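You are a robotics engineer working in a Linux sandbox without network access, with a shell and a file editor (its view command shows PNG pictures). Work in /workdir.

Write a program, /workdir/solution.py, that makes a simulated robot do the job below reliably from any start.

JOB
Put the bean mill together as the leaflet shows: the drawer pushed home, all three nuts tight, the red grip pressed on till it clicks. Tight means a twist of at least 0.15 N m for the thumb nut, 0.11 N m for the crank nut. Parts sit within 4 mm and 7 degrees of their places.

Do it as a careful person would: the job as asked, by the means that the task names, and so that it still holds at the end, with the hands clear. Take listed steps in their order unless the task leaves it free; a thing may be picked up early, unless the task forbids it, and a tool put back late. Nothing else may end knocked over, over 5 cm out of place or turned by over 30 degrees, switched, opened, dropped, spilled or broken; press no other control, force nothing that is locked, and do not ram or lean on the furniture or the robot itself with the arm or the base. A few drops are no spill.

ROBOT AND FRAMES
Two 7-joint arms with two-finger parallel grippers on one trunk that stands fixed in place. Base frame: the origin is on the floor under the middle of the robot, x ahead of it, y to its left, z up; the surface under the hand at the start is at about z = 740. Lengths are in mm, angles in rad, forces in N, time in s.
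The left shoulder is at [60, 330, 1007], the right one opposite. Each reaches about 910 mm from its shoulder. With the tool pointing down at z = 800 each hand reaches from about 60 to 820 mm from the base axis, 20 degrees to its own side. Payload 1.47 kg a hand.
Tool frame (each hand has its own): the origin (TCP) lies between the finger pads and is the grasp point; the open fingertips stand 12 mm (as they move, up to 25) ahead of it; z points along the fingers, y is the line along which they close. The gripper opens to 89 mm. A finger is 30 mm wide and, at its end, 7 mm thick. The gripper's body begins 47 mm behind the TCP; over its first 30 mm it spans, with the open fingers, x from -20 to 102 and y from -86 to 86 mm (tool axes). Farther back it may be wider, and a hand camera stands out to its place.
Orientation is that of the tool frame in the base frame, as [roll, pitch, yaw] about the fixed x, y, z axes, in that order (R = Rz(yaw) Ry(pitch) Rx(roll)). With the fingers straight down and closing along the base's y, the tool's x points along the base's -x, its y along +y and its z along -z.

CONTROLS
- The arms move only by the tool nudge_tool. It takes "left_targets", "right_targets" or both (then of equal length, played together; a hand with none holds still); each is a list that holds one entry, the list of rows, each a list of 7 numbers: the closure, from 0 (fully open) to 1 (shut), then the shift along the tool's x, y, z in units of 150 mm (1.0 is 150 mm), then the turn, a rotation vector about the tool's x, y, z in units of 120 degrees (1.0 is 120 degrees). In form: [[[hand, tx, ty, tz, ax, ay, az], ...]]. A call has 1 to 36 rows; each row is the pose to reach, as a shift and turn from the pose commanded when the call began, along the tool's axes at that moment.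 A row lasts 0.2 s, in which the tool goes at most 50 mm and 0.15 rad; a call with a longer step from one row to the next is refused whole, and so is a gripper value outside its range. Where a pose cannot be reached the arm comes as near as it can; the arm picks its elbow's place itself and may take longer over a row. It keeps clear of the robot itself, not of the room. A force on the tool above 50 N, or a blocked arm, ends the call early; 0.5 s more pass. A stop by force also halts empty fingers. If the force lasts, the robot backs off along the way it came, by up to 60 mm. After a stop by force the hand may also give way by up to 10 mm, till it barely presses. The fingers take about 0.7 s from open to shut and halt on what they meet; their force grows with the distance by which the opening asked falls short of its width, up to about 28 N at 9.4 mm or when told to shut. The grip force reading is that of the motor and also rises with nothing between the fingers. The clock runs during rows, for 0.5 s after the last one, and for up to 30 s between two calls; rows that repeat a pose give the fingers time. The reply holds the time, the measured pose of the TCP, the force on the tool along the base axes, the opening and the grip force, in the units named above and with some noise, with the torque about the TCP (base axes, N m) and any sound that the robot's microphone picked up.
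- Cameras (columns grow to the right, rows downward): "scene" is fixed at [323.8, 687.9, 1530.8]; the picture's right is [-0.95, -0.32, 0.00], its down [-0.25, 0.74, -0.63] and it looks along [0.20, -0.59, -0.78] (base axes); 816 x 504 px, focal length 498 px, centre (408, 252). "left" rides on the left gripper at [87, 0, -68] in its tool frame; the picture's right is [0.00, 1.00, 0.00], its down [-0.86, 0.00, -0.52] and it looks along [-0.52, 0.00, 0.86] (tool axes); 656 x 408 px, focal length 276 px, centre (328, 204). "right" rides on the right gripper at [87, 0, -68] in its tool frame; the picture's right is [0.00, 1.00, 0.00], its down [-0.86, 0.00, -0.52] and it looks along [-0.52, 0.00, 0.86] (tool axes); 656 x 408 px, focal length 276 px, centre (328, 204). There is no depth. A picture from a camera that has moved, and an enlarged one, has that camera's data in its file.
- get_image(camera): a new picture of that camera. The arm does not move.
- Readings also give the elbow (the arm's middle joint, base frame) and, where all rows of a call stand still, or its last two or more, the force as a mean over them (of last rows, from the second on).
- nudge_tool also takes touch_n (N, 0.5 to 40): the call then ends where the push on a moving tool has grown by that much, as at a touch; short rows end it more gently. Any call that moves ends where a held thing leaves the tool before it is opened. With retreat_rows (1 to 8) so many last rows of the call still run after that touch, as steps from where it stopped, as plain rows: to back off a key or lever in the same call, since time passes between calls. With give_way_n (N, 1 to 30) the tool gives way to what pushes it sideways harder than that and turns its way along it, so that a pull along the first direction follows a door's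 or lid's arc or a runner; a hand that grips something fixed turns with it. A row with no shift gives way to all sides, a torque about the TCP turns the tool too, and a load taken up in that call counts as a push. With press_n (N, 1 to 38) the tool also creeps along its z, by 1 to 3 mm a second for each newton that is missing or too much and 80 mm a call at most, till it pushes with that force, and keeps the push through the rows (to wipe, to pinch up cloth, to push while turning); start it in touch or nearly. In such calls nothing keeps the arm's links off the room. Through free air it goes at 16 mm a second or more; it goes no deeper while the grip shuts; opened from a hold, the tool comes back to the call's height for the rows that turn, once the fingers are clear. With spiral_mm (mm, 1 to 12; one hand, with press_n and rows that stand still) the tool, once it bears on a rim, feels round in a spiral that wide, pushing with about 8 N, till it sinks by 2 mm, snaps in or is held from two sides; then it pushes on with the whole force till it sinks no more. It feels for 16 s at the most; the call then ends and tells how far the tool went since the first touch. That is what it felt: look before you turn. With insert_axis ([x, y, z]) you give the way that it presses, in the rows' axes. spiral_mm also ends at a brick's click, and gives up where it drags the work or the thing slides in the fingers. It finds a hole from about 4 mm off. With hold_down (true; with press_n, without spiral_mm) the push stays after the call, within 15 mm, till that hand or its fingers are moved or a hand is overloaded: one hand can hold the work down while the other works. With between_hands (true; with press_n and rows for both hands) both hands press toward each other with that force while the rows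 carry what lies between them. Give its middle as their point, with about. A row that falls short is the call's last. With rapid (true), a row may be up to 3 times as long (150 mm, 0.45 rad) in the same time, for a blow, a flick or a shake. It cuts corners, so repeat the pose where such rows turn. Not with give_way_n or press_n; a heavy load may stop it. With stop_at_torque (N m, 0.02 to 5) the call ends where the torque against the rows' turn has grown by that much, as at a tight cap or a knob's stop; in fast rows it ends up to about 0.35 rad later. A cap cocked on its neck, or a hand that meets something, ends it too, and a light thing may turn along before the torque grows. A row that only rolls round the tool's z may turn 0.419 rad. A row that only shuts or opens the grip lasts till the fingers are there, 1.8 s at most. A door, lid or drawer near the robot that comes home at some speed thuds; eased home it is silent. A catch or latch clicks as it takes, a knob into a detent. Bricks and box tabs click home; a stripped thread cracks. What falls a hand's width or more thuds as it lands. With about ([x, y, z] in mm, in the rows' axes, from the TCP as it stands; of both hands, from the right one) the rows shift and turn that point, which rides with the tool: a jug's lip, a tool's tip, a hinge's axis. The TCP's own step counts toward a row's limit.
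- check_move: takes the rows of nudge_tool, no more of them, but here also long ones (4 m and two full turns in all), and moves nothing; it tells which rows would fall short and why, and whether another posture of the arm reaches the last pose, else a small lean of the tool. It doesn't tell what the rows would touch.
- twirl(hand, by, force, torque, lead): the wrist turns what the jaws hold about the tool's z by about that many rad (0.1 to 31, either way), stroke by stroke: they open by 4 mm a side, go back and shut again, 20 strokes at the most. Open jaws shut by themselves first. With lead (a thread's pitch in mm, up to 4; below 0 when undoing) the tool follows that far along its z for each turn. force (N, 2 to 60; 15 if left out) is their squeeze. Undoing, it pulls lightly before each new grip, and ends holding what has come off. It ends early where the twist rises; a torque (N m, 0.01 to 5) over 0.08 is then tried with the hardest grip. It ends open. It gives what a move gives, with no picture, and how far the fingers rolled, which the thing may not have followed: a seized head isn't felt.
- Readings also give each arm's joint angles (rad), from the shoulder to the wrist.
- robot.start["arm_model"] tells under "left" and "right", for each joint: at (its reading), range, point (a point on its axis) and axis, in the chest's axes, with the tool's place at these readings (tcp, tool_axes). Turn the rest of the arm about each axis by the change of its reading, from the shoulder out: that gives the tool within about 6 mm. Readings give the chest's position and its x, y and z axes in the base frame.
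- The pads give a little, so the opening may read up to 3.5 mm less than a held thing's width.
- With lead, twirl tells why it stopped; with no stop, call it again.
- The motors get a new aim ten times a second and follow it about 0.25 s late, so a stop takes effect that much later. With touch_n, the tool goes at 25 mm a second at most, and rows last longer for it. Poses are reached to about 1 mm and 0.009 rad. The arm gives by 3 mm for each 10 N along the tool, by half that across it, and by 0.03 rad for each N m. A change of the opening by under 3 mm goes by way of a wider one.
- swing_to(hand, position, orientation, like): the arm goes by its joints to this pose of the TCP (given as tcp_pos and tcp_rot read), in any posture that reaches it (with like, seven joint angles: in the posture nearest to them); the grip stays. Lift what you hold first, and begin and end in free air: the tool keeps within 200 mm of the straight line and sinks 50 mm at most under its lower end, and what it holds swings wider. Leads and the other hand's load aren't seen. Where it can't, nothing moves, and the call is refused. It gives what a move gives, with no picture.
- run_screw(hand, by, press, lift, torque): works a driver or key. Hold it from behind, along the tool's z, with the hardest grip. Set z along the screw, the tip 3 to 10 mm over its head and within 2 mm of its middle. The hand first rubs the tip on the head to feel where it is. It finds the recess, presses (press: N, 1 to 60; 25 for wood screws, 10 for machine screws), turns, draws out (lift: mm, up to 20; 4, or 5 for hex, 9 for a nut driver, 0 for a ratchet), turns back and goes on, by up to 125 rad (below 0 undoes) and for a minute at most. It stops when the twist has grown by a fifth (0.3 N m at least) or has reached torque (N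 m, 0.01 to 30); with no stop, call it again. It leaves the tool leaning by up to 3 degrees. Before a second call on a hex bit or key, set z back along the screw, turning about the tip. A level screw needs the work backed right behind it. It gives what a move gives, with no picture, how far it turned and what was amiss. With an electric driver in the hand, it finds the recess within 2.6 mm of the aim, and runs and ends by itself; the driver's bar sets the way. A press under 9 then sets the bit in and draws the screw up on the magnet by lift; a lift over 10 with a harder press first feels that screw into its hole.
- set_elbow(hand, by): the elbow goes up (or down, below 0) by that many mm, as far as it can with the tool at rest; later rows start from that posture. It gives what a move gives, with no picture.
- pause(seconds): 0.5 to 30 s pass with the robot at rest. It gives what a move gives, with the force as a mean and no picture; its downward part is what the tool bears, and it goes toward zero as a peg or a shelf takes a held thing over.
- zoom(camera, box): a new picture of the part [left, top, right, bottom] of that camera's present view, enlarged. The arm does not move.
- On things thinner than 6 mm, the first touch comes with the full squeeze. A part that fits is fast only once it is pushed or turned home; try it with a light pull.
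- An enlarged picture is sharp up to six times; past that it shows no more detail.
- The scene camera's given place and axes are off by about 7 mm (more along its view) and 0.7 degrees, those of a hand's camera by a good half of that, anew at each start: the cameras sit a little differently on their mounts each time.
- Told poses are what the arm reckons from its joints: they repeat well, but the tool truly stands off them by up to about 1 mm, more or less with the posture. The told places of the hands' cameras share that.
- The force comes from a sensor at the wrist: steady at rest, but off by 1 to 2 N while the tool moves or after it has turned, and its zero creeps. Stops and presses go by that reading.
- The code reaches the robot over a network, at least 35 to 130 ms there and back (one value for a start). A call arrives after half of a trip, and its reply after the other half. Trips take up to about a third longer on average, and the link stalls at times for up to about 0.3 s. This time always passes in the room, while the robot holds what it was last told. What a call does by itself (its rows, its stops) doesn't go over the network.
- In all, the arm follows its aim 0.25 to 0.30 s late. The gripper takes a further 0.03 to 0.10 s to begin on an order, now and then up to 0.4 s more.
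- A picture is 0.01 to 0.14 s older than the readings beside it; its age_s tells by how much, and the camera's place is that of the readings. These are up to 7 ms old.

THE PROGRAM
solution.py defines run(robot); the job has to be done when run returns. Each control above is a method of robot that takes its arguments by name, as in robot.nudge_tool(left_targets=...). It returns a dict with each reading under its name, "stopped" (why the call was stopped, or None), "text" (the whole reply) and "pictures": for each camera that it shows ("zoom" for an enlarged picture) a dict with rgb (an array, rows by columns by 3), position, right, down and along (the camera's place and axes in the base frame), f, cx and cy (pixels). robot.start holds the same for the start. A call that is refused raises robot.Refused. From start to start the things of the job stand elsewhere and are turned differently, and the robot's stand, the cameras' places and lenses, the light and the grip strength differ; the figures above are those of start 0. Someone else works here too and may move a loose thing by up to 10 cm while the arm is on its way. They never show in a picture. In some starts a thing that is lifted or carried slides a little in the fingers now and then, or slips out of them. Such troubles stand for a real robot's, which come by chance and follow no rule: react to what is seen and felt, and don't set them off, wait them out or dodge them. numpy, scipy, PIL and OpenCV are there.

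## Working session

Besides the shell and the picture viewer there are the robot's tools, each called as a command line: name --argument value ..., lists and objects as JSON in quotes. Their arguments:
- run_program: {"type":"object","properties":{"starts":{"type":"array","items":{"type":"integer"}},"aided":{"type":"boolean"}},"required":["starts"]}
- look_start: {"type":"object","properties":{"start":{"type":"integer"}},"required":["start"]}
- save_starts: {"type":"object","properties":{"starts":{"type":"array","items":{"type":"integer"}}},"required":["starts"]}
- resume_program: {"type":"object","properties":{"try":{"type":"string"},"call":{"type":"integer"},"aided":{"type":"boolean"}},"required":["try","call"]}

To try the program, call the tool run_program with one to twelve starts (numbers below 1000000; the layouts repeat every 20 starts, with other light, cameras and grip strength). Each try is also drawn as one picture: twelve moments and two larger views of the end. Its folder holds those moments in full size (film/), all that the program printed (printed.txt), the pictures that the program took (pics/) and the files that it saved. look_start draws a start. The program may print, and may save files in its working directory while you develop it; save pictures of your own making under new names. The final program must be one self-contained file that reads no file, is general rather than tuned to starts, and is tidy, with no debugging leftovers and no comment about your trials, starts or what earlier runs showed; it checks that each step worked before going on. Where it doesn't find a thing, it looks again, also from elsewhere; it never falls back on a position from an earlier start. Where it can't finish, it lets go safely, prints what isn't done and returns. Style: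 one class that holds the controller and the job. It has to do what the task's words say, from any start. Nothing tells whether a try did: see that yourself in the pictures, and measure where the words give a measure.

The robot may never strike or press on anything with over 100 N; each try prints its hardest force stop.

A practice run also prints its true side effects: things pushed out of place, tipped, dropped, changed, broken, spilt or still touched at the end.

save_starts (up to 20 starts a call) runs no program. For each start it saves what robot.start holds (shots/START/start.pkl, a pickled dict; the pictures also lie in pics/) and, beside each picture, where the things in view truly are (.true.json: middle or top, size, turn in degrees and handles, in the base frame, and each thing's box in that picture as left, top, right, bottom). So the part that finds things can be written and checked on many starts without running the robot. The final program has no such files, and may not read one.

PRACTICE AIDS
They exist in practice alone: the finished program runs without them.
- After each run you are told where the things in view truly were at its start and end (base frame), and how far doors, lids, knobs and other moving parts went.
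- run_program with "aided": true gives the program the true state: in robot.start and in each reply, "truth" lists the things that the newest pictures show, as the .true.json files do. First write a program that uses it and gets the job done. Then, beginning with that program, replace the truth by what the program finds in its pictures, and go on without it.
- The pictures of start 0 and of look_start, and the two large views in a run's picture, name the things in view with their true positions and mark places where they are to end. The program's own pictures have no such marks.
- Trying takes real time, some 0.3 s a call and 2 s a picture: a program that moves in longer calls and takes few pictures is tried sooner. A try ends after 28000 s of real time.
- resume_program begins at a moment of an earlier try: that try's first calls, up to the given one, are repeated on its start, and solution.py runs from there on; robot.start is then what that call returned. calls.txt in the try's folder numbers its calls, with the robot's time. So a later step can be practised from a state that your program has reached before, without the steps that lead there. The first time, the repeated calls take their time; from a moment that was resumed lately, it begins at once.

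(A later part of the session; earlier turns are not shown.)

```bash
cd /workdir && ls && ls runs | tail -20 && wc -l src/*.py && cat build.sh resume.sh
```

```text
__pycache__
build.sh
dev
pics
resume.sh
runs
shots
solution.py
src
start0
012_start12
013_start12
014_start12
015_start20
015_start22
015_start24
015_start25
015_start26
015_start27
015_start28
015_start29
015_start34
015_start36
015_start38
015_start39
016_start6
017_start40
017_start46
017_start52
017_start58
  231 src/a_geom.py
  216 src/b_parts.py
  222 src/c_vision.py
   47 src/d_arm.py
  208 src/e_ctl.py
  117 src/f_find.py
  174 src/g_handle.py
  365 src/h_job.py
    4 src/z_run.py
 1584 total
#!/bin/bash
# build.sh [dev file]: without argument the final program
cd /workdir
if [ -z "$1" ]; then cat src/[a-z]_*.py > solution.py; else cat src/[a-y]_*.py dev/devtail.py "$@" > solution.py; fi
python3 -m py_compile solution.py && wc -l solution.py; date
#!/bin/bash
# resume.sh run call devfile...
cd /workdir
python3 - "$1" "$2" > /tmp/resume.py <<'E'
import sys,zlib,base64
print('RESUME=',repr(base64.b64encode(zlib.compress(open(f'runs/{sys.argv[1]}/state{sys.argv[2]}.pkl','rb').read())).decode()));print('RESUME_N=',sys.argv[2])
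E
shift 2; ./build.sh /tmp/resume.py "$@"
```

```bash
cd /workdir && cat src/a_geom.py src/b_parts.py
```

```text
"""Assembles the bean mill with two arms.

Lengths are in mm and angles in rad. A pose is a 4 x 4 matrix. The parts are found, measured and
checked by fitting the edges of their shapes to pictures from the hand cameras.
"""
from types import SimpleNamespace

import cv2
import numpy as np
from scipy.ndimage import maximum_filter1d
from scipy.spatial import ConvexHull, cKDTree
from scipy.spatial.transform import Rotation

PI = np.pi
HANDS = ("left", "right")


# ---------------------------------------------------------------------------------------- poses

def at(x=0.0, y=0.0, z=0.0, yaw=0.0):
    """Upright pose at a place."""
    c, s = np.cos(yaw), np.sin(yaw)
    return np.array([[c, -s, 0, x], [s, c, 0, y], [0, 0, 1, z], [0, 0, 0, 1]], float)


def turn(x=0.0, y=0.0, z=0.0):
    """Pure turn by a rotation vector."""
    pose = np.eye(4)
    pose[:3, :3] = Rotation.from_rotvec([x, y, z]).as_matrix()
    return pose


def inverse(pose):
    return np.linalg.inv(pose)


def carry(pose, points):
    """Points given in a pose's frame, in the frame above it."""
    return np.asarray(points, float) @ pose[:3, :3].T + pose[:3, 3]


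def raised(pose, height):
    return at(z=height) @ pose


def nudged(pose, shift, spin=(0, 0, 0)):
    """Pose shifted and turned about its own origin, along the axes of the frame above it."""
    moved = turn(*spin) @ pose
    moved[:3, 3] = pose[:3, 3] + shift
    return moved


def difference(start, end):
    """Shift and rotation vector that lead from one pose to another."""
    return end[:3, 3] - start[:3, 3], Rotation.from_matrix(end[:3, :3] @ start[:3, :3].T).as_rotvec()


def yaw_of(pose):
    return np.arctan2(pose[1, 0], pose[0, 0])


def lean_of(pose):
    return np.arccos(np.clip(pose[2, 2], -1, 1))


def upright(pose):
    return at(*pose[:3, 3], yaw_of(pose))


def wrapped(angle, period=2 * PI):
    return (angle + period / 2) % period - period / 2


def length(vectors):
    return np.linalg.norm(vectors, axis=-1)


def unit(vectors):
    return vectors / (length(vectors)[..., None] + 1e-12)


DOWN = turn(y=PI)


# --------------------------------------------------------------------------------------- shapes

def box(x0, x1, y0, y1, z0, z1, pose=np.eye(4)):
    return SimpleNamespace(profile=None, pose=pose, low=np.minimum([x0, y0, z0], [x1, y1, z1]),
                           high=np.maximum([x0, y0, z0], [x1, y1, z1]))


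def lathe(outside, inside=(), pose=np.eye(4), outlined=True):
    """Solid of revolution. Both profiles list (radius, height) from the bottom up."""
    inside = list(inside) or [(0, outside[0][1]), (0, outside[-1][1])]
    profile = np.array(list(outside) + inside[::-1] + [outside[0]], float)
    return SimpleNamespace(profile=profile, pose=pose, outside=np.array(outside if outlined else [], float))


def arc(radius, z, x=0.0, start=0.0, end=2 * PI, rise=0.0):
    share = np.linspace(0, 1, 181)
    angle = start + share * (end - start)
    return np.c_[x + radius * np.cos(angle), radius * np.sin(angle), z + rise * share]


def rectangle(x0, x1, y0, y1, z, corner=0.5):
    """The four sides of a level rectangle, without its corners."""
    return ([[(x0 + corner, y, z), (x1 - corner, y, z)] for y in (y0, y1)]
            + [[(x, y0 + corner, z), (x, y1 - corner, z)] for x in (x0, x1)])


def square(side, z):
    return rectangle(-side / 2, side / 2, -side / 2, side / 2, z)


def uprights(x0, x1, y0, y1, z0, z1):
    return [[(x, y, z0), (x, y, z1)] for x in (x0, x1) for y in (y0, y1)]


def along_curves(curves, step):
    """Evenly spaced points on polylines, with their tangents."""
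    points, tangents = [np.empty((0, 3))], [np.empty((0, 3))]
    for curve in curves:
        curve = np.asarray(curve, float)
        run = np.r_[0, np.cumsum(length(np.diff(curve, axis=0)))]
        count = max(1, round(run[-1] / step))
        spots = (np.arange(count) + 0.5) * run[-1] / count
        piece = np.searchsorted(run, spots) - 1
        tangents.append(unit(curve[piece + 1] - curve[piece]))
        points.append(curve[piece] + tangents[-1] * (spots - run[piece])[:, None])
    return np.vstack(points), np.vstack(tangents)


def surface(solid, step):
    """Points spread over the surface of a solid."""
    if solid.profile is None:
        ticks = [np.linspace(a, b, int((b - a) / step) + 2) for a, b in zip(solid.low, solid.high)]
        grid = np.stack(np.meshgrid(*ticks), -1).reshape(-1, 3)
        return carry(solid.pose, grid[((grid == solid.low) | (grid == solid.high)).any(1)])
    rings = []
    for a, b in zip(solid.profile, solid.profile[1:]):
        for radius, z in np.linspace(a, b, int(length(b - a) / step) + 1, endpoint=False):
            angle = np.linspace(0, 2 * PI, int(2 * PI * radius / step) + 3, endpoint=False)
            rings.append(np.c_[radius * np.cos(angle), radius * np.sin(angle), np.full(len(angle), z)])
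    return carry(solid.pose, np.vstack(rings))


def shape(solids, edges, step, marks=(), colour=None, symmetry=0.0):
    """A thing's solids and sharp edges. Marks are edges that count threefold.

    The symmetry is the least turn about z that leaves the thing as it is, 0 for a round one.
    """
    plain, marked = along_curves(edges, step), along_curves(marks, step / 3)
    cloud = np.vstack([surface(solid, max(step, 4.0)) for solid in solids])
    middle = (cloud.min(0) + cloud.max(0)) / 2
    return SimpleNamespace(solids=solids, step=step, colour=colour, symmetry=symmetry, cloud=cloud,
                           points=np.vstack([plain[0], marked[0]]), tangents=np.vstack([plain[1], marked[1]]),
                           middle=middle, radius=length(cloud - middle).max(), height=cloud[:, 2].max())


def outline(solid, eye):
    """The lines on a solid of revolution that form its outline as seen from a point."""
    x, y, z = carry(inverse(solid.pose), eye)
    lines = []
    for (r0, z0), (r1, z1) in zip(solid.outside, solid.outside[1:]):
        if z1 - z0 > 2:
            cosine = (r0 + (z - z0) * (r1 - r0) / (z1 - z0)) / (np.hypot(x, y) + 1e-9)
            for side in (-1, 1) if abs(cosine) < 0.95 else ():
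                angle = np.arctan2(y, x) + side * np.arccos(cosine)
                lines.append(carry(solid.pose @ at(yaw=angle), [(r0, 0, z0), (r1, 0, z1)]))
    return lines


def hides(solid, points, eye, slack=0.7):
    """Which points a solid hides from the eye."""
    local = inverse(solid.pose)
    points, eye = carry(local, points), carry(local, eye)
    far, rays = length(eye - points), unit(eye - points) + 1e-9
    if solid.profile is None:
        a, b = (solid.low + 0.05 - points) / rays, (solid.high - 0.05 - points) / rays
        return np.maximum(np.minimum(a, b).max(1), slack) < np.minimum(np.maximum(a, b).min(1), far)
    hidden = np.zeros(len(points), bool)
    for (r0, z0), (r1, z1) in zip(solid.profile, solid.profile[1:]):
        if z0 == z1:
            run = (z0 - points[:, 2]) / rays[:, 2]
            radius = length(points[:, :2] + run[:, None] * rays[:, :2])
            hidden |= (run > slack) & (run < far) & ((radius - r0) * (radius - r1) < 0)
        elif r0 or r1:
            slope = (r1 - r0) / (z1 - z0)
            radius, growth = r0 + slope * (points[:, 2] - z0), slope * rays[:, 2]
            a = (rays[:, :2] ** 2).sum(1) - growth ** 2
            b = (points[:, :2] * rays[:, :2]).sum(1) - radius * growth
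            root = b * b - a * ((points[:, :2] ** 2).sum(1) - radius ** 2)
            for sign in (-1, 1):
                run = (sign * np.sqrt(np.abs(root)) - b) / a
                z = points[:, 2] + run * rays[:, 2]
                hidden |= (root > 0) & (run > slack) & (run < far) & ((z - z0) * (z - z1) < 0)
    return hidden


def body(form, pose):
    return SimpleNamespace(shape=form, pose=pose)


def points_of(thing):
    return carry(thing.pose, thing.shape.cloud)


def in_sight(points, eye, bodies):
    """Which points none of the bodies hides from the eye."""
    seen = np.ones(len(points), bool)
    rays = unit(points - eye)
    for other in bodies:
        near = seen & (length(np.cross(carry(other.pose, other.shape.middle) - eye, rays)) < other.shape.radius + 1)
        if near.any():
            local = inverse(other.pose)
            spots, origin = carry(local, points[near]), carry(local, eye)
            seen[near] = ~np.any([hides(solid, spots, origin) for solid in other.shape.solids], axis=0)
    return seen


def visible_edges(form, pose, eye, others=()):
    """Edge points and tangents of a shape, in its own frame, that can be seen from the eye."""
    local_eye = carry(inverse(pose), eye)
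    rims = [line for solid in form.solids if solid.profile is not None for line in outline(solid, local_eye)]
    rim_points, rim_tangents = along_curves(rims, form.step)
    points, tangents = np.vstack([form.points, rim_points]), np.vstack([form.tangents, rim_tangents])
    seen = length(np.cross(tangents, unit(local_eye - points))) > 0.3
    seen &= in_sight(carry(pose, points), eye, [body(form, pose), *others])
    return points[seen], tangents[seen]


# ------------------------------------------------------------------------------------ the parts

POST = 68.0
CRANK_ARM = 78.0
KNOB = at(0, -43, 16.5) @ turn(x=PI / 2)
BOARD = at(0, -96, 2) @ turn(x=0.96)

# Brightness, redness and yellowness against the table, as logarithms.
TINTS = {"green": (-0.5, -0.23, 0.05), "cream": (-0.1, 0.05, 0.12), "brass": (-0.1, 0.15, 0.45), "dark": (-0.5, 0, 0),
         "steel": (0, 0.02, 0.04), "red": (-0.55, 0.6, 0.35), "wood": (-0.35, 0.26, 0.44)}


def nut_shape(radius, height, colour):
    body = lathe([(9, 0), (9, 4.7), (radius, 4.7), (radius, height - 1), (radius - 0.5, height)],
                 [(3.3, 0), (3.3, height - 0.6), (5.8, height)])
    return shape([body], [arc(radius - 0.5, height), arc(radius, 4.7), arc(9, 0), arc(5.8, height)], 1.5,
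                 [arc(3.3, height - 0.6)], colour)


SHAPES = {
    "leaflet": shape(
        [box(-210, 210, 0, 321, -3, 0, BOARD), box(-207, 207, -35, 96, 0, 80), box(-207, 207, 25, 96, 0, 165)],
        [carry(BOARD, side) for side in rectangle(-210, 210, 0, 321, 0)], 12.0, (), None, 2 * PI),
    "stand": shape(
        [box(-84.7, 84.7, -74.7, 54.7, 0, 13.7), box(-80, -29, -45, 45, 14, 50), box(29, 80, -45, 45, 14, 50),
         box(-82, 82, -47, 47, 50, 61.3), lathe([(33, 62), (33, 70)], [(28.8, 62), (28.8, 70)], outlined=False)]
        + [lathe([(2.9, 62), (2.9, 165), (2.2, 166)], pose=at(x)) for x in (-POST, POST)],
        rectangle(-82, 82, -47, 47, 61.3) + rectangle(-82, 82, -47, 47, 50) + [arc(19.7, 61.5), arc(12, 61.7)]
        + rectangle(-84.7, 84.7, -74.7, 54.7, 13.7) + rectangle(-84.7, 84.7, -74.7, 54.7, 0)
        + [arc(r, 70, 0, a - 1.25, a + 1.25) for r in (28.8, 33) for a in (0, PI)],
        4.0, [arc(7.3, 61.7), arc(2.2, 166, -POST), arc(2.2, 166, POST)], "green", 2 * PI),
    "block": shape(
        [box(-26, 74, -30, 30, 0, 23.7)],
        rectangle(-26, 74, -30, 30, 23.7) + rectangle(-26, 74, -30, 30, 0) + uprights(-26, 74, -30, 30, 0, 23.7),
        4.0, [arc(7.3, 23.7, 50)], "wood", 2 * PI),
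    "drawer": shape(
        [box(-28, 28, -43, 43, 0, 2), box(-28, -25, -43, 43, 0, 31), box(25, 28, -43, 43, 0, 31),
         box(-28, 28, -43, -40, 0, 31), box(-28, 28, 40, 43, 0, 31),
         lathe([(4, 0), (4, 9), (8.6, 9), (8.6, 18.6)], pose=KNOB)],
        rectangle(-28, 28, -43, 43, 31, 4) + rectangle(-25, 25, -40, 40, 31, 3) + rectangle(-28, 28, -43, 43, 2, 4),
        3.0, [carry(KNOB, arc(8.6, z)) for z in (9, 18.6)], "cream", 2 * PI),
    "bush": shape(
        [lathe([(6, 0), (7, 1.2), (7, 12), (11, 12), (11, 21)], [(4.4, 0), (4.4, 20), (5.2, 21)])],
        [arc(11, 21), arc(11, 12), arc(7, 1.2)], 1.5, [arc(4.4, 20)], "brass"),
    "ring burr": shape(
        [lathe([(27.9, 0), (27.9, 25), (27, 26)], [(19, 0), (22.4, 26)]),
         box(-6, 6, 27, 33, 0, 7.5), box(-6, 6, -33, -27, 0, 7.5)],
        [arc(27.9, 25), arc(22.4, 26), arc(27.9, 0)], 2.5,
        [[(-6, 28 * s, 7.5), (-6, 33 * s, 7.5), (6, 33 * s, 7.5), (6, 28 * s, 7.5)] for s in (-1, 1)], "dark", PI),
    "spindle": shape(
        [lathe([(4, 0), (4, 20)]), box(-5, 5, -5, 5, 20, 80.6), lathe([(4.9, 80.6), (4.9, 121.2)]),
         box(-3.5, 3.5, -3.5, 3.5, 121.2, 131.2), lathe([(2.9, 131.2), (2.9, 146), (2.2, 147)])],
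        uprights(-5, 5, -5, 5, 20, 80.6) + uprights(-3.5, 3.5, -3.5, 3.5, 121.2, 131.2), 1.5,
        square(10, 80.6) + square(10, 20) + square(7, 131.2) + [arc(2.2, 147)], None, PI / 2),
    "cone burr": shape(
        [lathe([(16.7, 0), (11, 18), (11, 28)], [(5.25, 0), (5.25, 28)])],
        [arc(16.7, 0), arc(11, 28)], 1.8, square(10.5, 28), "dark", PI / 2),
    "auger": shape(
        [lathe([(10.4, 0), (10.4, 32)], [(5.25, 0), (5.25, 32)]), lathe([(18.5, 1), (18.5, 8)], outlined=False)],
        [arc(10.4, 31.7), arc(19, 20.5, 0, PI, -PI, -11.5)], 1.8, square(10.5, 32), "steel", PI / 2),
    "hopper": shape(
        [lathe([(32, 0), (32, 12), (47, 46), (47, 58)],
               [(28.5, 0), (28.5, 6), (22.6, 6), (22.6, 8.5), (43.8, 47), (43.8, 58)])],
        [arc(47, 58), arc(43.8, 58), arc(32, 0), arc(22.6, 6.4)], 3.5, (), "cream"),
    "bridge": shape(
        [box(-80, 80, -11, 11, 0, 9.8), lathe([(10.8, 9.8), (10.8, 30)], [(5.3, 9.8), (5.3, 29), (6.3, 30)])],
        rectangle(-80, 80, -11, 11, 9.8) + rectangle(-80, 80, -11, 11, 0), 3.5,
        [arc(10.8, 30), arc(5.3, 29), arc(3.6, 9.8, -POST), arc(3.6, 9.8, POST)], "green", PI),
    "thumb nut": nut_shape(12.8, 15, "brass"),
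    "crank": shape(
        [lathe([(11, 0), (11, 12)], [(3.7, 0), (3.7, 12)]), box(9, 84, -7, 7, 0, 5),
         lathe([(3.9, 5), (3.9, 23), (3.2, 24)], pose=at(CRANK_ARM))],
        [arc(11, 12), arc(11, 0), arc(7.9, 5, CRANK_ARM, -PI / 2, PI / 2), arc(3.2, 24, CRANK_ARM)]
        + [[(10, 7.1 * s, z), (CRANK_ARM, 7.9 * s, z)] for s in (-1, 1) for z in (0, 5)],
        2.0, square(7.4, 12), "steel", 2 * PI),
    "crank nut": nut_shape(11.3, 17, "steel"),
    "grip": shape(
        [lathe([(9, 0), (11.5, 14), (12.5, 24), (11.6, 30), (9, 34)])], [arc(9, 34), arc(9, 0)], 1.5, (), "red"),
}


# ---------------------------------------------------------------------------------- the gripper

FULLY_OPEN = 88.9


def fingertip(opening):
    """How far the fingertips stand ahead of the TCP: the fingers swing on 55 mm links."""
    return np.sqrt(55 ** 2 - (opening / 2 - 8.985) ** 2) - 29.84


def finger_shape(opening):
    """Both fingers, with the edges that the hand's own camera sees against the background."""
    tip, face = fingertip(opening), opening / 2
    solids, edges = [], []
    for s in (-1, 1):
        solids += [box(-14, 16, s * face, s * (face + 2), tip - 38, tip - 1.6),
                   box(-16, 16, s * (face + 2), s * (face + 6), tip - 39, tip),
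                   box(-8, 8, s * (face + 6), s * (face + 13), tip - 45, tip - 8)]
        edges += [[(-14, s * face, tip - 34), (-14, s * face, tip - 6)],
                  [(-10, s * face, tip - 1.6), (12, s * face, tip - 1.6)],
                  [(9, s * (face + 13), tip - 30), (9, s * (face + 13), tip - 14)],
                  [(17, s * (face + 6), tip - 12), (17, s * (face + 6), tip - 4)]]
    return shape(solids, edges, 0.7)


def hand_boxes(opening):
    """Boxes (x0, x1, y0, y1, z0, z1) round one half of a hand; the first two are the finger."""
    tip, face = fingertip(opening), opening / 2
    return np.array([
        (-16, 16, face, face + 6, tip - 39, tip), (-8, 8, face + 6, face + 13, tip - 45, tip - 8),
        (-16, 16, face + 2, face + 17, -47, tip - 38), (-11, 11, face + 10, face + 32, -60, tip - 46),
        (-7, 7, face + 28, 53 + 0.42 * opening, -90, tip - 56), (-24, 29, -1, 53, -80, -47),
        (-38, 38, -1, 53, -290, -80), (72, 110, -1, 14, -102, -64), (30, 80, -1, 6, -130, -85),
        (-58, -30, -1, 20, -122, -79)], np.float32)


def hand_gap(pose, opening, cloud, finger_weight=3):
    """Least distance between a hand and a cloud of points, up to 40 mm; at the fingers it counts by a weight."""
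    boxes = hand_boxes(opening)
    local = ((cloud - pose[:3, 3]) @ pose[:3, :3]).astype(np.float32)
    local[:, 1] = np.abs(local[:, 1])
    local = local[((local > (-98, -1, -330)) & (local < (150, 130, 65))).all(1), None]
    outside = np.maximum(np.maximum(boxes[:, 0::2] - local, local - boxes[:, 1::2]), 0)
    outside[:, :2] *= finger_weight
    return float(np.sqrt(np.einsum("ijk,ijk->ij", outside, outside).min(initial=1600)))


def hand_bottom(pose, opening):
    """The height of a hand's lowest point."""
    slopes = np.array([pose[2, 0], -abs(pose[2, 1]), pose[2, 2]])
    return pose[2, 3] + (hand_boxes(opening).reshape(-1, 3, 2) * slopes[:, None]).min(2).sum(1).min()


# The room that a twirling hand takes up, from its fingertips.
SWEEP = surface(lathe([(36, 0), (42, 40), (72, 54), (72, 86), (112, 88), (112, 150), (70, 160), (70, 330)]), 8)


def hold(width, spot, yaws=np.arange(24) * PI / 12, sides=(0,)):
    """How a thing is gripped: its width there, the fingertips' spot, the hand's yaws and its offsets to the side."""
    return SimpleNamespace(width=width, spot=spot, yaws=yaws, sides=sides, opening=width + 14)


HOLDS = {
    "stand": hold(66, (0, 0, 63.5), (-PI / 2, PI / 2)),
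    "block": hold(60, (52, 0, 8), (0, PI)),
    "drawer": hold(56, (0, -24, 12), (-PI / 2, PI / 2)),
    "bush": hold(22, (0, 0, 13)),
    "ring burr": hold(55.5, (0, 0, 11)),
    "spindle": hold(9.6, (0, 0, 88), np.arange(8) * PI / 4),
    "cone burr": hold(22, (0, 0, 19)),
    "auger": hold(20.6, (0, 0, 23.5)),
    "hopper": hold(4, (0, 0, 47), sides=(-45, 45)),
    "bridge": hold(21.6, (0, 0, 16)),
    "thumb nut": hold(25, (0, 0, 4)),
    "crank": hold(14, (30, 0, 1.5), (0, PI)),
    "crank nut": hold(22, (0, 0, 5)),
    "grip": hold(24.8, (0, 0, 12)),
}

# Holds that are good enough to move a part out of a tight corner.
SPARE_HOLDS = {"drawer": [hold(56, (0, 15, 12), (-PI / 2, PI / 2)), hold(3.5, (0, 0, 18), (-PI / 2, PI / 2), (-26.5, 26.5))],
               "crank": [hold(7.8, (CRANK_ARM, 0, 9))]}


def grasps(way, tilt):
    """Tool poses in a part's frame that grip it, tilted about the line along which the fingers close."""
    x, y, z = way.spot
    inset = np.clip(20 * tilt, -7, 7)
    z = max(z, 1.5 + (16 - abs(inset)) * abs(np.sin(tilt)))
    return np.array([at(x, y, z, yaw) @ at(y=side) @ DOWN @ turn(y=tilt) @ at(inset, 0, -fingertip(way.width))
                     for yaw in way.yaws for side in way.sides])


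def seat(pose, entry, drop=0.0, on_spindle=np.inf, lever=None):
    """Where a part sits on the stand, and how it gets there.

    Heights count from the seat: at the entry the part first meets the mill, at the drop the
    fingers must let it slide, and above on_spindle it is threaded over the spindle, which may
    lean. A part with a lever is keyed: a turn moves the key as if it were that far out.
    """
    return SimpleNamespace(pose=pose, entry=entry, drop=drop, on_spindle=on_spindle, lever=lever)


SEATS = {
    "drawer": seat(at(0, -6.5, 15), 0),
    "bush": seat(at(z=50), 12),
    "ring burr": seat(at(z=62), 8, lever=30),
    "spindle": seat(at(z=51), 20),
    "cone burr": seat(at(z=71), 127, 39, -9, 14),
    "auger": seat(at(z=99), 99, 7, -9, 14),
    "hopper": seat(at(z=82), 116, 0, 9),
    "bridge": seat(at(z=140), 58, 0, 28, 68),
    "thumb nut": seat(at(POST, 0, 156), 10),
    "crank": seat(at(z=172.2), 26, 0, -9, 14),
    "crank nut": seat(at(z=190), 8, 0, -9),
    "grip": seat(at(CRANK_ARM, 0, 177), 19),
}
THREAD = 6.2
LEEWAY = 43.0
BETWEEN_HANDS = (430, 0)
THUMB_NUT_TORQUE = 0.25
CRANK_NUT_TORQUE = 0.18

# Offsets (ahead, aside, twist) at which a part that catches is tried again.
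FEELERS = ((0, 0, 0), (0, 0, 0), (1.2, 0, 0), (-1.2, 0, 0), (0, 0, 1), (0, 0, -1), (0, 1.2, 0), (0, -1.2, 0),
           (2.4, 0, 0), (-2.4, 0, 0), (0, 0, 2), (0, 0, -2))

INVENTORY = ("leaflet", "stand", "hopper", "block", "spindle", "bridge", "drawer", "ring burr", "cone burr", "auger",
             "grip", "bush", "thumb nut", "thumb nut", "crank", "crank nut")

# The table is surveyed in lanes (hand, y) and rows (the camera's x, the hand's tilt, the stretch of x in view).
LANES = (("left", 290), ("left", 50), ("right", -190))
ROWS = ((420, 0.1, (190, 450)), (520, 0.45, (400, 660)), (640, 0.6, (620, 910)))
```

```bash
cd /workdir && cat src/c_vision.py src/d_arm.py
```

```text
# ------------------------------------------------------------------------------------- pictures

def make_view(picture, correction=np.eye(4)):
    """A picture with its camera's pose, as brightness and two boosted colour channels."""
    camera = np.eye(4)
    axes = np.stack([picture["right"], picture["down"], picture["along"]], 1)
    camera[:3, :3], camera[:3, 3] = Rotation.from_matrix(axes).as_matrix(), picture["position"]
    logs = np.log(picture["rgb"].astype(np.float32) + 12)
    channels = logs @ np.array([[1 / 3, 1, 0.5], [1 / 3, -1, 0.5], [1 / 3, 0, -1]], np.float32)
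    return SimpleNamespace(camera=camera @ correction, f=picture["f"], channels=channels, fields={}, covers=[],
                           centre=np.array([picture["cx"], picture["cy"]]) - 0.5,
                           size=np.array(channels.shape[1::-1]), free=np.ones(channels.shape[:2], np.uint8))


def project(view, points):
    local = (np.asarray(points, float) - view.camera[:3, 3]) @ view.camera[:3, :3]
    return view.centre + view.f * local[..., :2] / np.maximum(local[..., 2:], 1)


def on_level(view, pixels, z):
    """Where the rays through pixels meet a level plane."""
    flat = (np.asarray(pixels, float) - view.centre) / view.f
    rays = np.concatenate([flat, np.ones_like(flat[..., :1])], -1) @ view.camera[:3, :3].T
    return view.camera[:3, 3] + rays * (z - view.camera[2, 3]) / np.minimum(rays[..., 2:], -1e-3)


def in_frame(view, pixels, border=2):
    return ((pixels >= border) & (pixels < view.size - 1 - border)).all(-1)


def pixels_per_mm(view, point):
    return view.f / max((point - view.camera[:3, 3]) @ view.camera[:3, 2], 30)


def sample(image, pixels):
    """Interpolated values of an image at a 2D array of pixels."""
    return cv2.remap(image, pixels.astype(np.float32), None, cv2.INTER_LINEAR)


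def edge_field(view, blur=0.0):
    """Thin edges as vectors at twice the angle of their normal; all clear edges count about alike."""
    blur = round(2 * blur) / 2
    if 0 not in view.fields:
        smooth = np.dstack([cv2.GaussianBlur(view.channels[..., :1], (0, 0), 1.0),
                            cv2.GaussianBlur(view.channels[..., 1:], (0, 0), 1.5)])
        dx, dy = (cv2.Scharr(smooth, -1, i, 1 - i) / 32 for i in (1, 0))
        field = np.dstack([(dx * dx - dy * dy).sum(2), 2 * (dx * dy).sum(2)])
        power = length(field) + 1e-12
        floor = 12 * np.median(power) + 1e-5
        peak = cv2.dilate(power, np.ones((5, 5), np.uint8))
        weight = (power / peak) ** 2 * peak / (peak + floor) * (0.6 + 0.4 * peak / (peak + 1e-3))
        view.fields[0] = (field * (weight / power)[..., None]).astype(np.float32)
    if blur not in view.fields:
        view.fields[blur] = cv2.GaussianBlur(view.fields[0], (0, 0), blur) * float(np.hypot(1, blur / 0.8))
    return view.fields[blur]


def projected_edges(view, pose, points, tangents):
    """Pixels of edge points, their normals, and those normals at twice their angle."""
    pixels = project(view, carry(pose, points))
    tx, ty = unit(project(view, carry(pose, points + 0.1 * tangents)) - pixels).T
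    return pixels, np.c_[-ty, tx], np.c_[ty * ty - tx * tx, -2 * tx * ty]


def edge_profiles(view, pose, edges, offsets):
    """Strength of like-directed picture edges at offsets (pixels) across each edge point."""
    pixels, normals, doubled = projected_edges(view, pose, *edges)
    spots = pixels[:, None] + offsets[:, None] * normals[:, None]
    sideways = normals[:, None, ::-1] * (1.5, -1.5)
    field = sum(sample(edge_field(view), spots + k * sideways) for k in (-1, 0, 1)) / 3
    return np.maximum(2 * (field * doubled[:, None]).sum(2) - length(field), 0), pixels, normals


def sighted(form, pose, views):
    """Each view that shows enough of a shape, with the edges that it shows."""
    result = []
    for view in views:
        others = [cover for cover in view.covers if cover.shape is not form]
        points, tangents = visible_edges(form, pose, view.camera[:3, 3], others)
        inside = in_frame(view, project(view, carry(pose, points)))
        if inside.sum() >= 8:
            result.append((view, (points[inside], tangents[inside])))
    return result


def agreement(form, pose, views, tolerance=0.45, doubt=5):
    """How well the pictures show a shape's edges at a pose, from 0 to 1."""
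    strengths = [np.zeros(doubt)]
    for view, edges in sighted(form, pose, views):
        reach = max(1.0, tolerance * pixels_per_mm(view, carry(pose, form.middle)))
        strengths.append(edge_profiles(view, pose, edges, np.linspace(-reach, reach, 15))[0].max(1))
    return float(np.concatenate(strengths).mean())


def fit(form, guess, views, freedom, reach=2.0):
    """Draws a shape's edges onto those in the pictures and returns its pose.

    The freedom is the expected error of the guess: three shifts and three turns.
    """
    pose, freedom, moved = guess, np.asarray(freedom, float), np.zeros(6)
    for number, width in enumerate(np.geomspace(reach, 0.25, 9)):
        if number % 4 == 0:
            shown = sighted(form, pose, views)
        system, pull = np.eye(6), -moved
        for view, edges in shown:
            scale = pixels_per_mm(view, carry(pose, form.middle))
            spread = max(width * scale, 1.2)
            offsets = np.linspace(-2.5 * spread, 2.5 * spread, int(6 * spread) | 1)
            strength, pixels, normals = edge_profiles(view, pose, edges, offsets)
            odds = strength ** 2 * np.exp(-0.5 * (offsets / spread) ** 2)
            miss = odds @ offsets / (odds.sum(1) + 1e-9) / scale
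            steps = [nudged(pose, step[:3], step[3:]) for step in np.diag(freedom) * 0.01]
            slopes = np.stack([((project(view, carry(step, edges[0])) - pixels) * normals).sum(1)
                               for step in steps], 1) / (0.01 * scale)
            weighted = slopes.T * odds.max(1) / (spread / scale + 0.3) ** 2
            system, pull = system + weighted @ slopes, pull + weighted @ miss
        change = np.linalg.solve(system, pull)
        moved = moved + change
        pose = nudged(pose, (change * freedom)[:3], (change * freedom)[3:])
    return pose


def search(form, poses, shifts, views, blur):
    """The best match among some poses, each tried at many shifts."""
    scores = np.zeros((len(poses), len(shifts)))
    for row, pose in enumerate(poses):
        middle = carry(pose, form.middle)
        for view, (points, tangents) in sighted(form, pose, views):
            skip = len(points) // max(160, 60000 // len(shifts)) + 1
            pixels, _, doubled = projected_edges(view, pose, points[::skip], tangents[::skip])
            slide = project(view, middle + shifts) - project(view, middle)
            field = edge_field(view, blur * pixels_per_mm(view, middle))
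            values = sample(field, slide.astype(np.float32)[:, None] + pixels.astype(np.float32))
            scores[row] += skip * values.reshape(len(shifts), -1) @ doubled.astype(np.float32).ravel()
    row, column = np.unravel_index(scores.argmax(), scores.shape)
    return nudged(poses[row], shifts[column])


def yaws(form, step):
    """Turns about z that move no point of a shape farther than the step from one to the next."""
    count = int(form.symmetry * length(form.points[:, :2] - form.middle[:2]).max() / step) + 1
    return np.arange(count) * form.symmetry / count


def scan(form, poses, spots, views, blur):
    """For each spot, the best score of a shape's upper edges there, and which of the poses gives it."""
    scores, weights = np.zeros((2, len(poses), len(spots)), np.float32)
    crowns = [visible_edges(form, pose, np.array([0, 0, 400.0])) for pose in poses]
    for view in views:
        near = np.flatnonzero(in_frame(view, project(view, spots), -form.radius / 2))
        field = np.dstack([edge_field(view, 1.5 * blur) * view.free[..., None], view.free])
        for batch in np.array_split(near, len(near) // 4000 + 1) if len(near) else ():
            centres = ((spots[batch] - view.camera[:3, 3]) @ view.camera[:3, :3]).astype(np.float32)
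            for row, (pose, crown) in enumerate(zip(poses, crowns)):
                points, tangents = (edge[np.linspace(0, len(edge) - 1, 40).astype(int)] for edge in crown)
                doubled = projected_edges(view, nudged(pose, spots[batch].mean(0)), points, tangents)[2]
                arms = (carry(pose, points) @ view.camera[:3, :3]).astype(np.float32)
                x, y, z = (centres[:, None, k] + arms[:, k] for k in range(3))
                u, v = (float(view.f) * w / z + float(c) for w, c in zip((x, y), view.centre))
                values = cv2.remap(field, u, v, cv2.INTER_NEAREST).reshape(len(batch), -1)
                scores[row, batch] += values @ np.c_[doubled, np.zeros(40)].astype(np.float32).ravel()
                weights[row, batch] += values[:, 2::3].sum(1)
    scores /= weights + 30
    return scores.max(0), scores.argmax(0)


def off_colour(form, pose, views):
    """How far the colour at a pose is from the shape's own, in the view where it comes nearest."""
    if form.colour is None:
        return 0.0
    misses, ring = [0.4], arc(form.radius + 12, 0)[::4] + carry(pose, form.middle)
    for view in views:
        own, around = project(view, carry(pose, form.cloud[::len(form.cloud) // 150 + 1])), project(view, ring)
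        if in_frame(view, own).mean() > 0.5 and in_frame(view, around).mean() > 0.15:
            own, around = (np.median(sample(view.channels, pixels[None, in_frame(view, pixels)])[0], axis=0)
                           for pixels in (own, around))
            misses.append(length((own - around - TINTS[form.colour]) * (0.3, 1, 1)))
    return min(misses)


def blank(form, pose, views):
    """Wipes the edges of a known thing out of some views, so that nothing else is taken for it."""
    for view in views:
        for solid in form.solids:
            hull = cv2.convexHull(project(view, carry(pose, surface(solid, 8))).astype(np.int32))
            cv2.fillConvexPoly(view.free, hull, 0)
            cv2.polylines(view.free, [hull], True, 0, 9)
        view.fields = {0: edge_field(view) * view.free[..., None]}
        view.covers.append(body(form, pose))


def sightings(form, views, spots, blur, count=12):
    """Likely poses of a shape that stands on one of many spots: (score, pose), the best first."""
    slim = form.radius > 45
    poses = [at(yaw=angle) @ at(*-form.middle[:2]) for angle in yaws(form, 3.5 * blur if slim else 12)]
    scores, choices = scan(form, poses, spots, views, blur)
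    found, top = [(0, np.eye(4))], scores.max()
    for _ in range(count):
        best = scores.argmax()
        if scores[best] < 0.4 * top:
            break
        scores[length(spots - spots[best]) < 8 + 3 * blur] = -1
        turns = np.linspace(-2, 2, 5) * blur / form.radius if slim else yaws(form, 4)
        guesses = [at(*spots[best], angle) @ poses[choices[best]] for angle in turns]
        if form.symmetry > PI:
            guesses += [guess @ at(*k * form.middle[:2], 0, PI) for guess in guesses for k in (0, 2)]
        near = [view for view in views if in_frame(view, project(view, carry(guesses[0], form.points))).mean() > 0.2]
        for group in filter(None, ([view for view in near if view.hand == hand] for hand in HANDS)):
            pose = search(form, guesses, disc(3 * blur, blur / 2), group, blur / 2)
            pose = fit(form, pose, group, (3, 3, 0, 0, 0, 0.03 * bool(form.symmetry)), blur / 2)
            score = agreement(form, pose, group, blur / 2, len(form.points) // 6)
            found.append((score - max(off_colour(form, pose, near) - 0.08, 0), pose))
    return sorted(found, key=lambda entry: -entry[0])


def disc(radius, step):
    """Level shifts on a grid, out to a radius."""
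    ticks = np.arange(-int(radius / step), int(radius / step) + 1) * step
    grid = np.stack(np.meshgrid(ticks, ticks, [0.0]), -1).reshape(-1, 3)
    return grid[length(grid) <= radius]


# ----------------------------------------------------------------------------------- kinematics

def make_arm(model, chest):
    tool = at(*model["tcp"])
    tool[:3, :3] = Rotation.from_matrix(np.transpose(model["tool_axes"])).as_matrix()
    return SimpleNamespace(rest=np.array(model["at"]), limits=np.array(model["range"]), tool=chest @ tool,
                           points=carry(chest, model["point"]), axes=unit(np.array(model["axis"]) @ chest[:3, :3].T))


def forward(arm, joints):
    """Tool poses and Jacobians for rows of joint angles."""
    poses, axes, points = np.tile(np.eye(4), (len(joints), 1, 1)), [], []
    for axis, point, angles in zip(arm.axes, arm.points, (joints - arm.rest).T):
        axes.append(poses[:, :3, :3] @ axis)
        points.append(poses[:, :3, :3] @ point + poses[:, :3, 3])
        link = np.tile(np.eye(4), (len(joints), 1, 1))
        link[:, :3, :3] = Rotation.from_rotvec(angles[:, None] * axis).as_matrix()
        link[:, :3, 3] = point - link[:, :3, :3] @ point
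        poses = poses @ link
    poses, axes, points = poses @ arm.tool, np.stack(axes, 1), np.stack(points, 1)
    return poses, np.concatenate([np.cross(axes, poses[:, None, :3, 3] - points), 200 * axes], 2).swapaxes(1, 2)


def postures(arm, poses):
    """Elbow-up joint angles for tool poses, and the slack (rad) of each: below 0 it is out of reach."""
    poses = np.asarray(poses)
    out = poses[:, :2, 3] - 200 * poses[:, :2, 2] - arm.points[0, :2]
    joints = np.tile([0, 0.2, 0, 1.9, 0, 1.0, 0], (len(poses), 1))
    joints[:, 0] = np.arctan2(out[:, 1], out[:, 0]) * arm.axes[0, 2]
    for _ in range(30):
        now, jacobians = forward(arm, joints)
        slide = poses[:, :3, 3] - now[:, :3, 3]
        error = np.c_[slide, 200 * np.cross(now[:, :3, 2], poses[:, :3, 2])]
        tipping = np.eye(3) - now[:, :3, 2, None] * now[:, None, :3, 2]
        jacobians[:, 3:] = tipping @ jacobians[:, 3:]
        jacobians[:, :, 2] = 0
        flipped = jacobians.swapaxes(1, 2)
        step = np.linalg.solve(flipped @ jacobians + 200 * np.eye(7), flipped @ error[..., None])[..., 0]
        joints += step / np.maximum(1, np.abs(step).max(1, keepdims=True) / 0.4)
    roll = np.arctan2((poses[:, :3, 0] * now[:, :3, 1]).sum(1), (poses[:, :3, 0] * now[:, :3, 0]).sum(1))
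    swivel = 0.9 * np.clip(joints[:, 1] - 0.15, -0.6, 0.25)
    joints[:, 6] = wrapped(joints[:, 6] + roll * np.sign(arm.axes[6] @ arm.tool[:3, 2]) + swivel)
    spare = np.minimum(joints - arm.limits[:, 0] - (0.2, 0.2, 0, 0.75, 0.2, 0.2, 0.45),
                       arm.limits[:, 1] - joints - (0.2, 0.2, 0, 0.15, 0.2, 0.2, 0.45))
    return joints, np.where(length(error) < 3, spare.min(1), -1.0)
```

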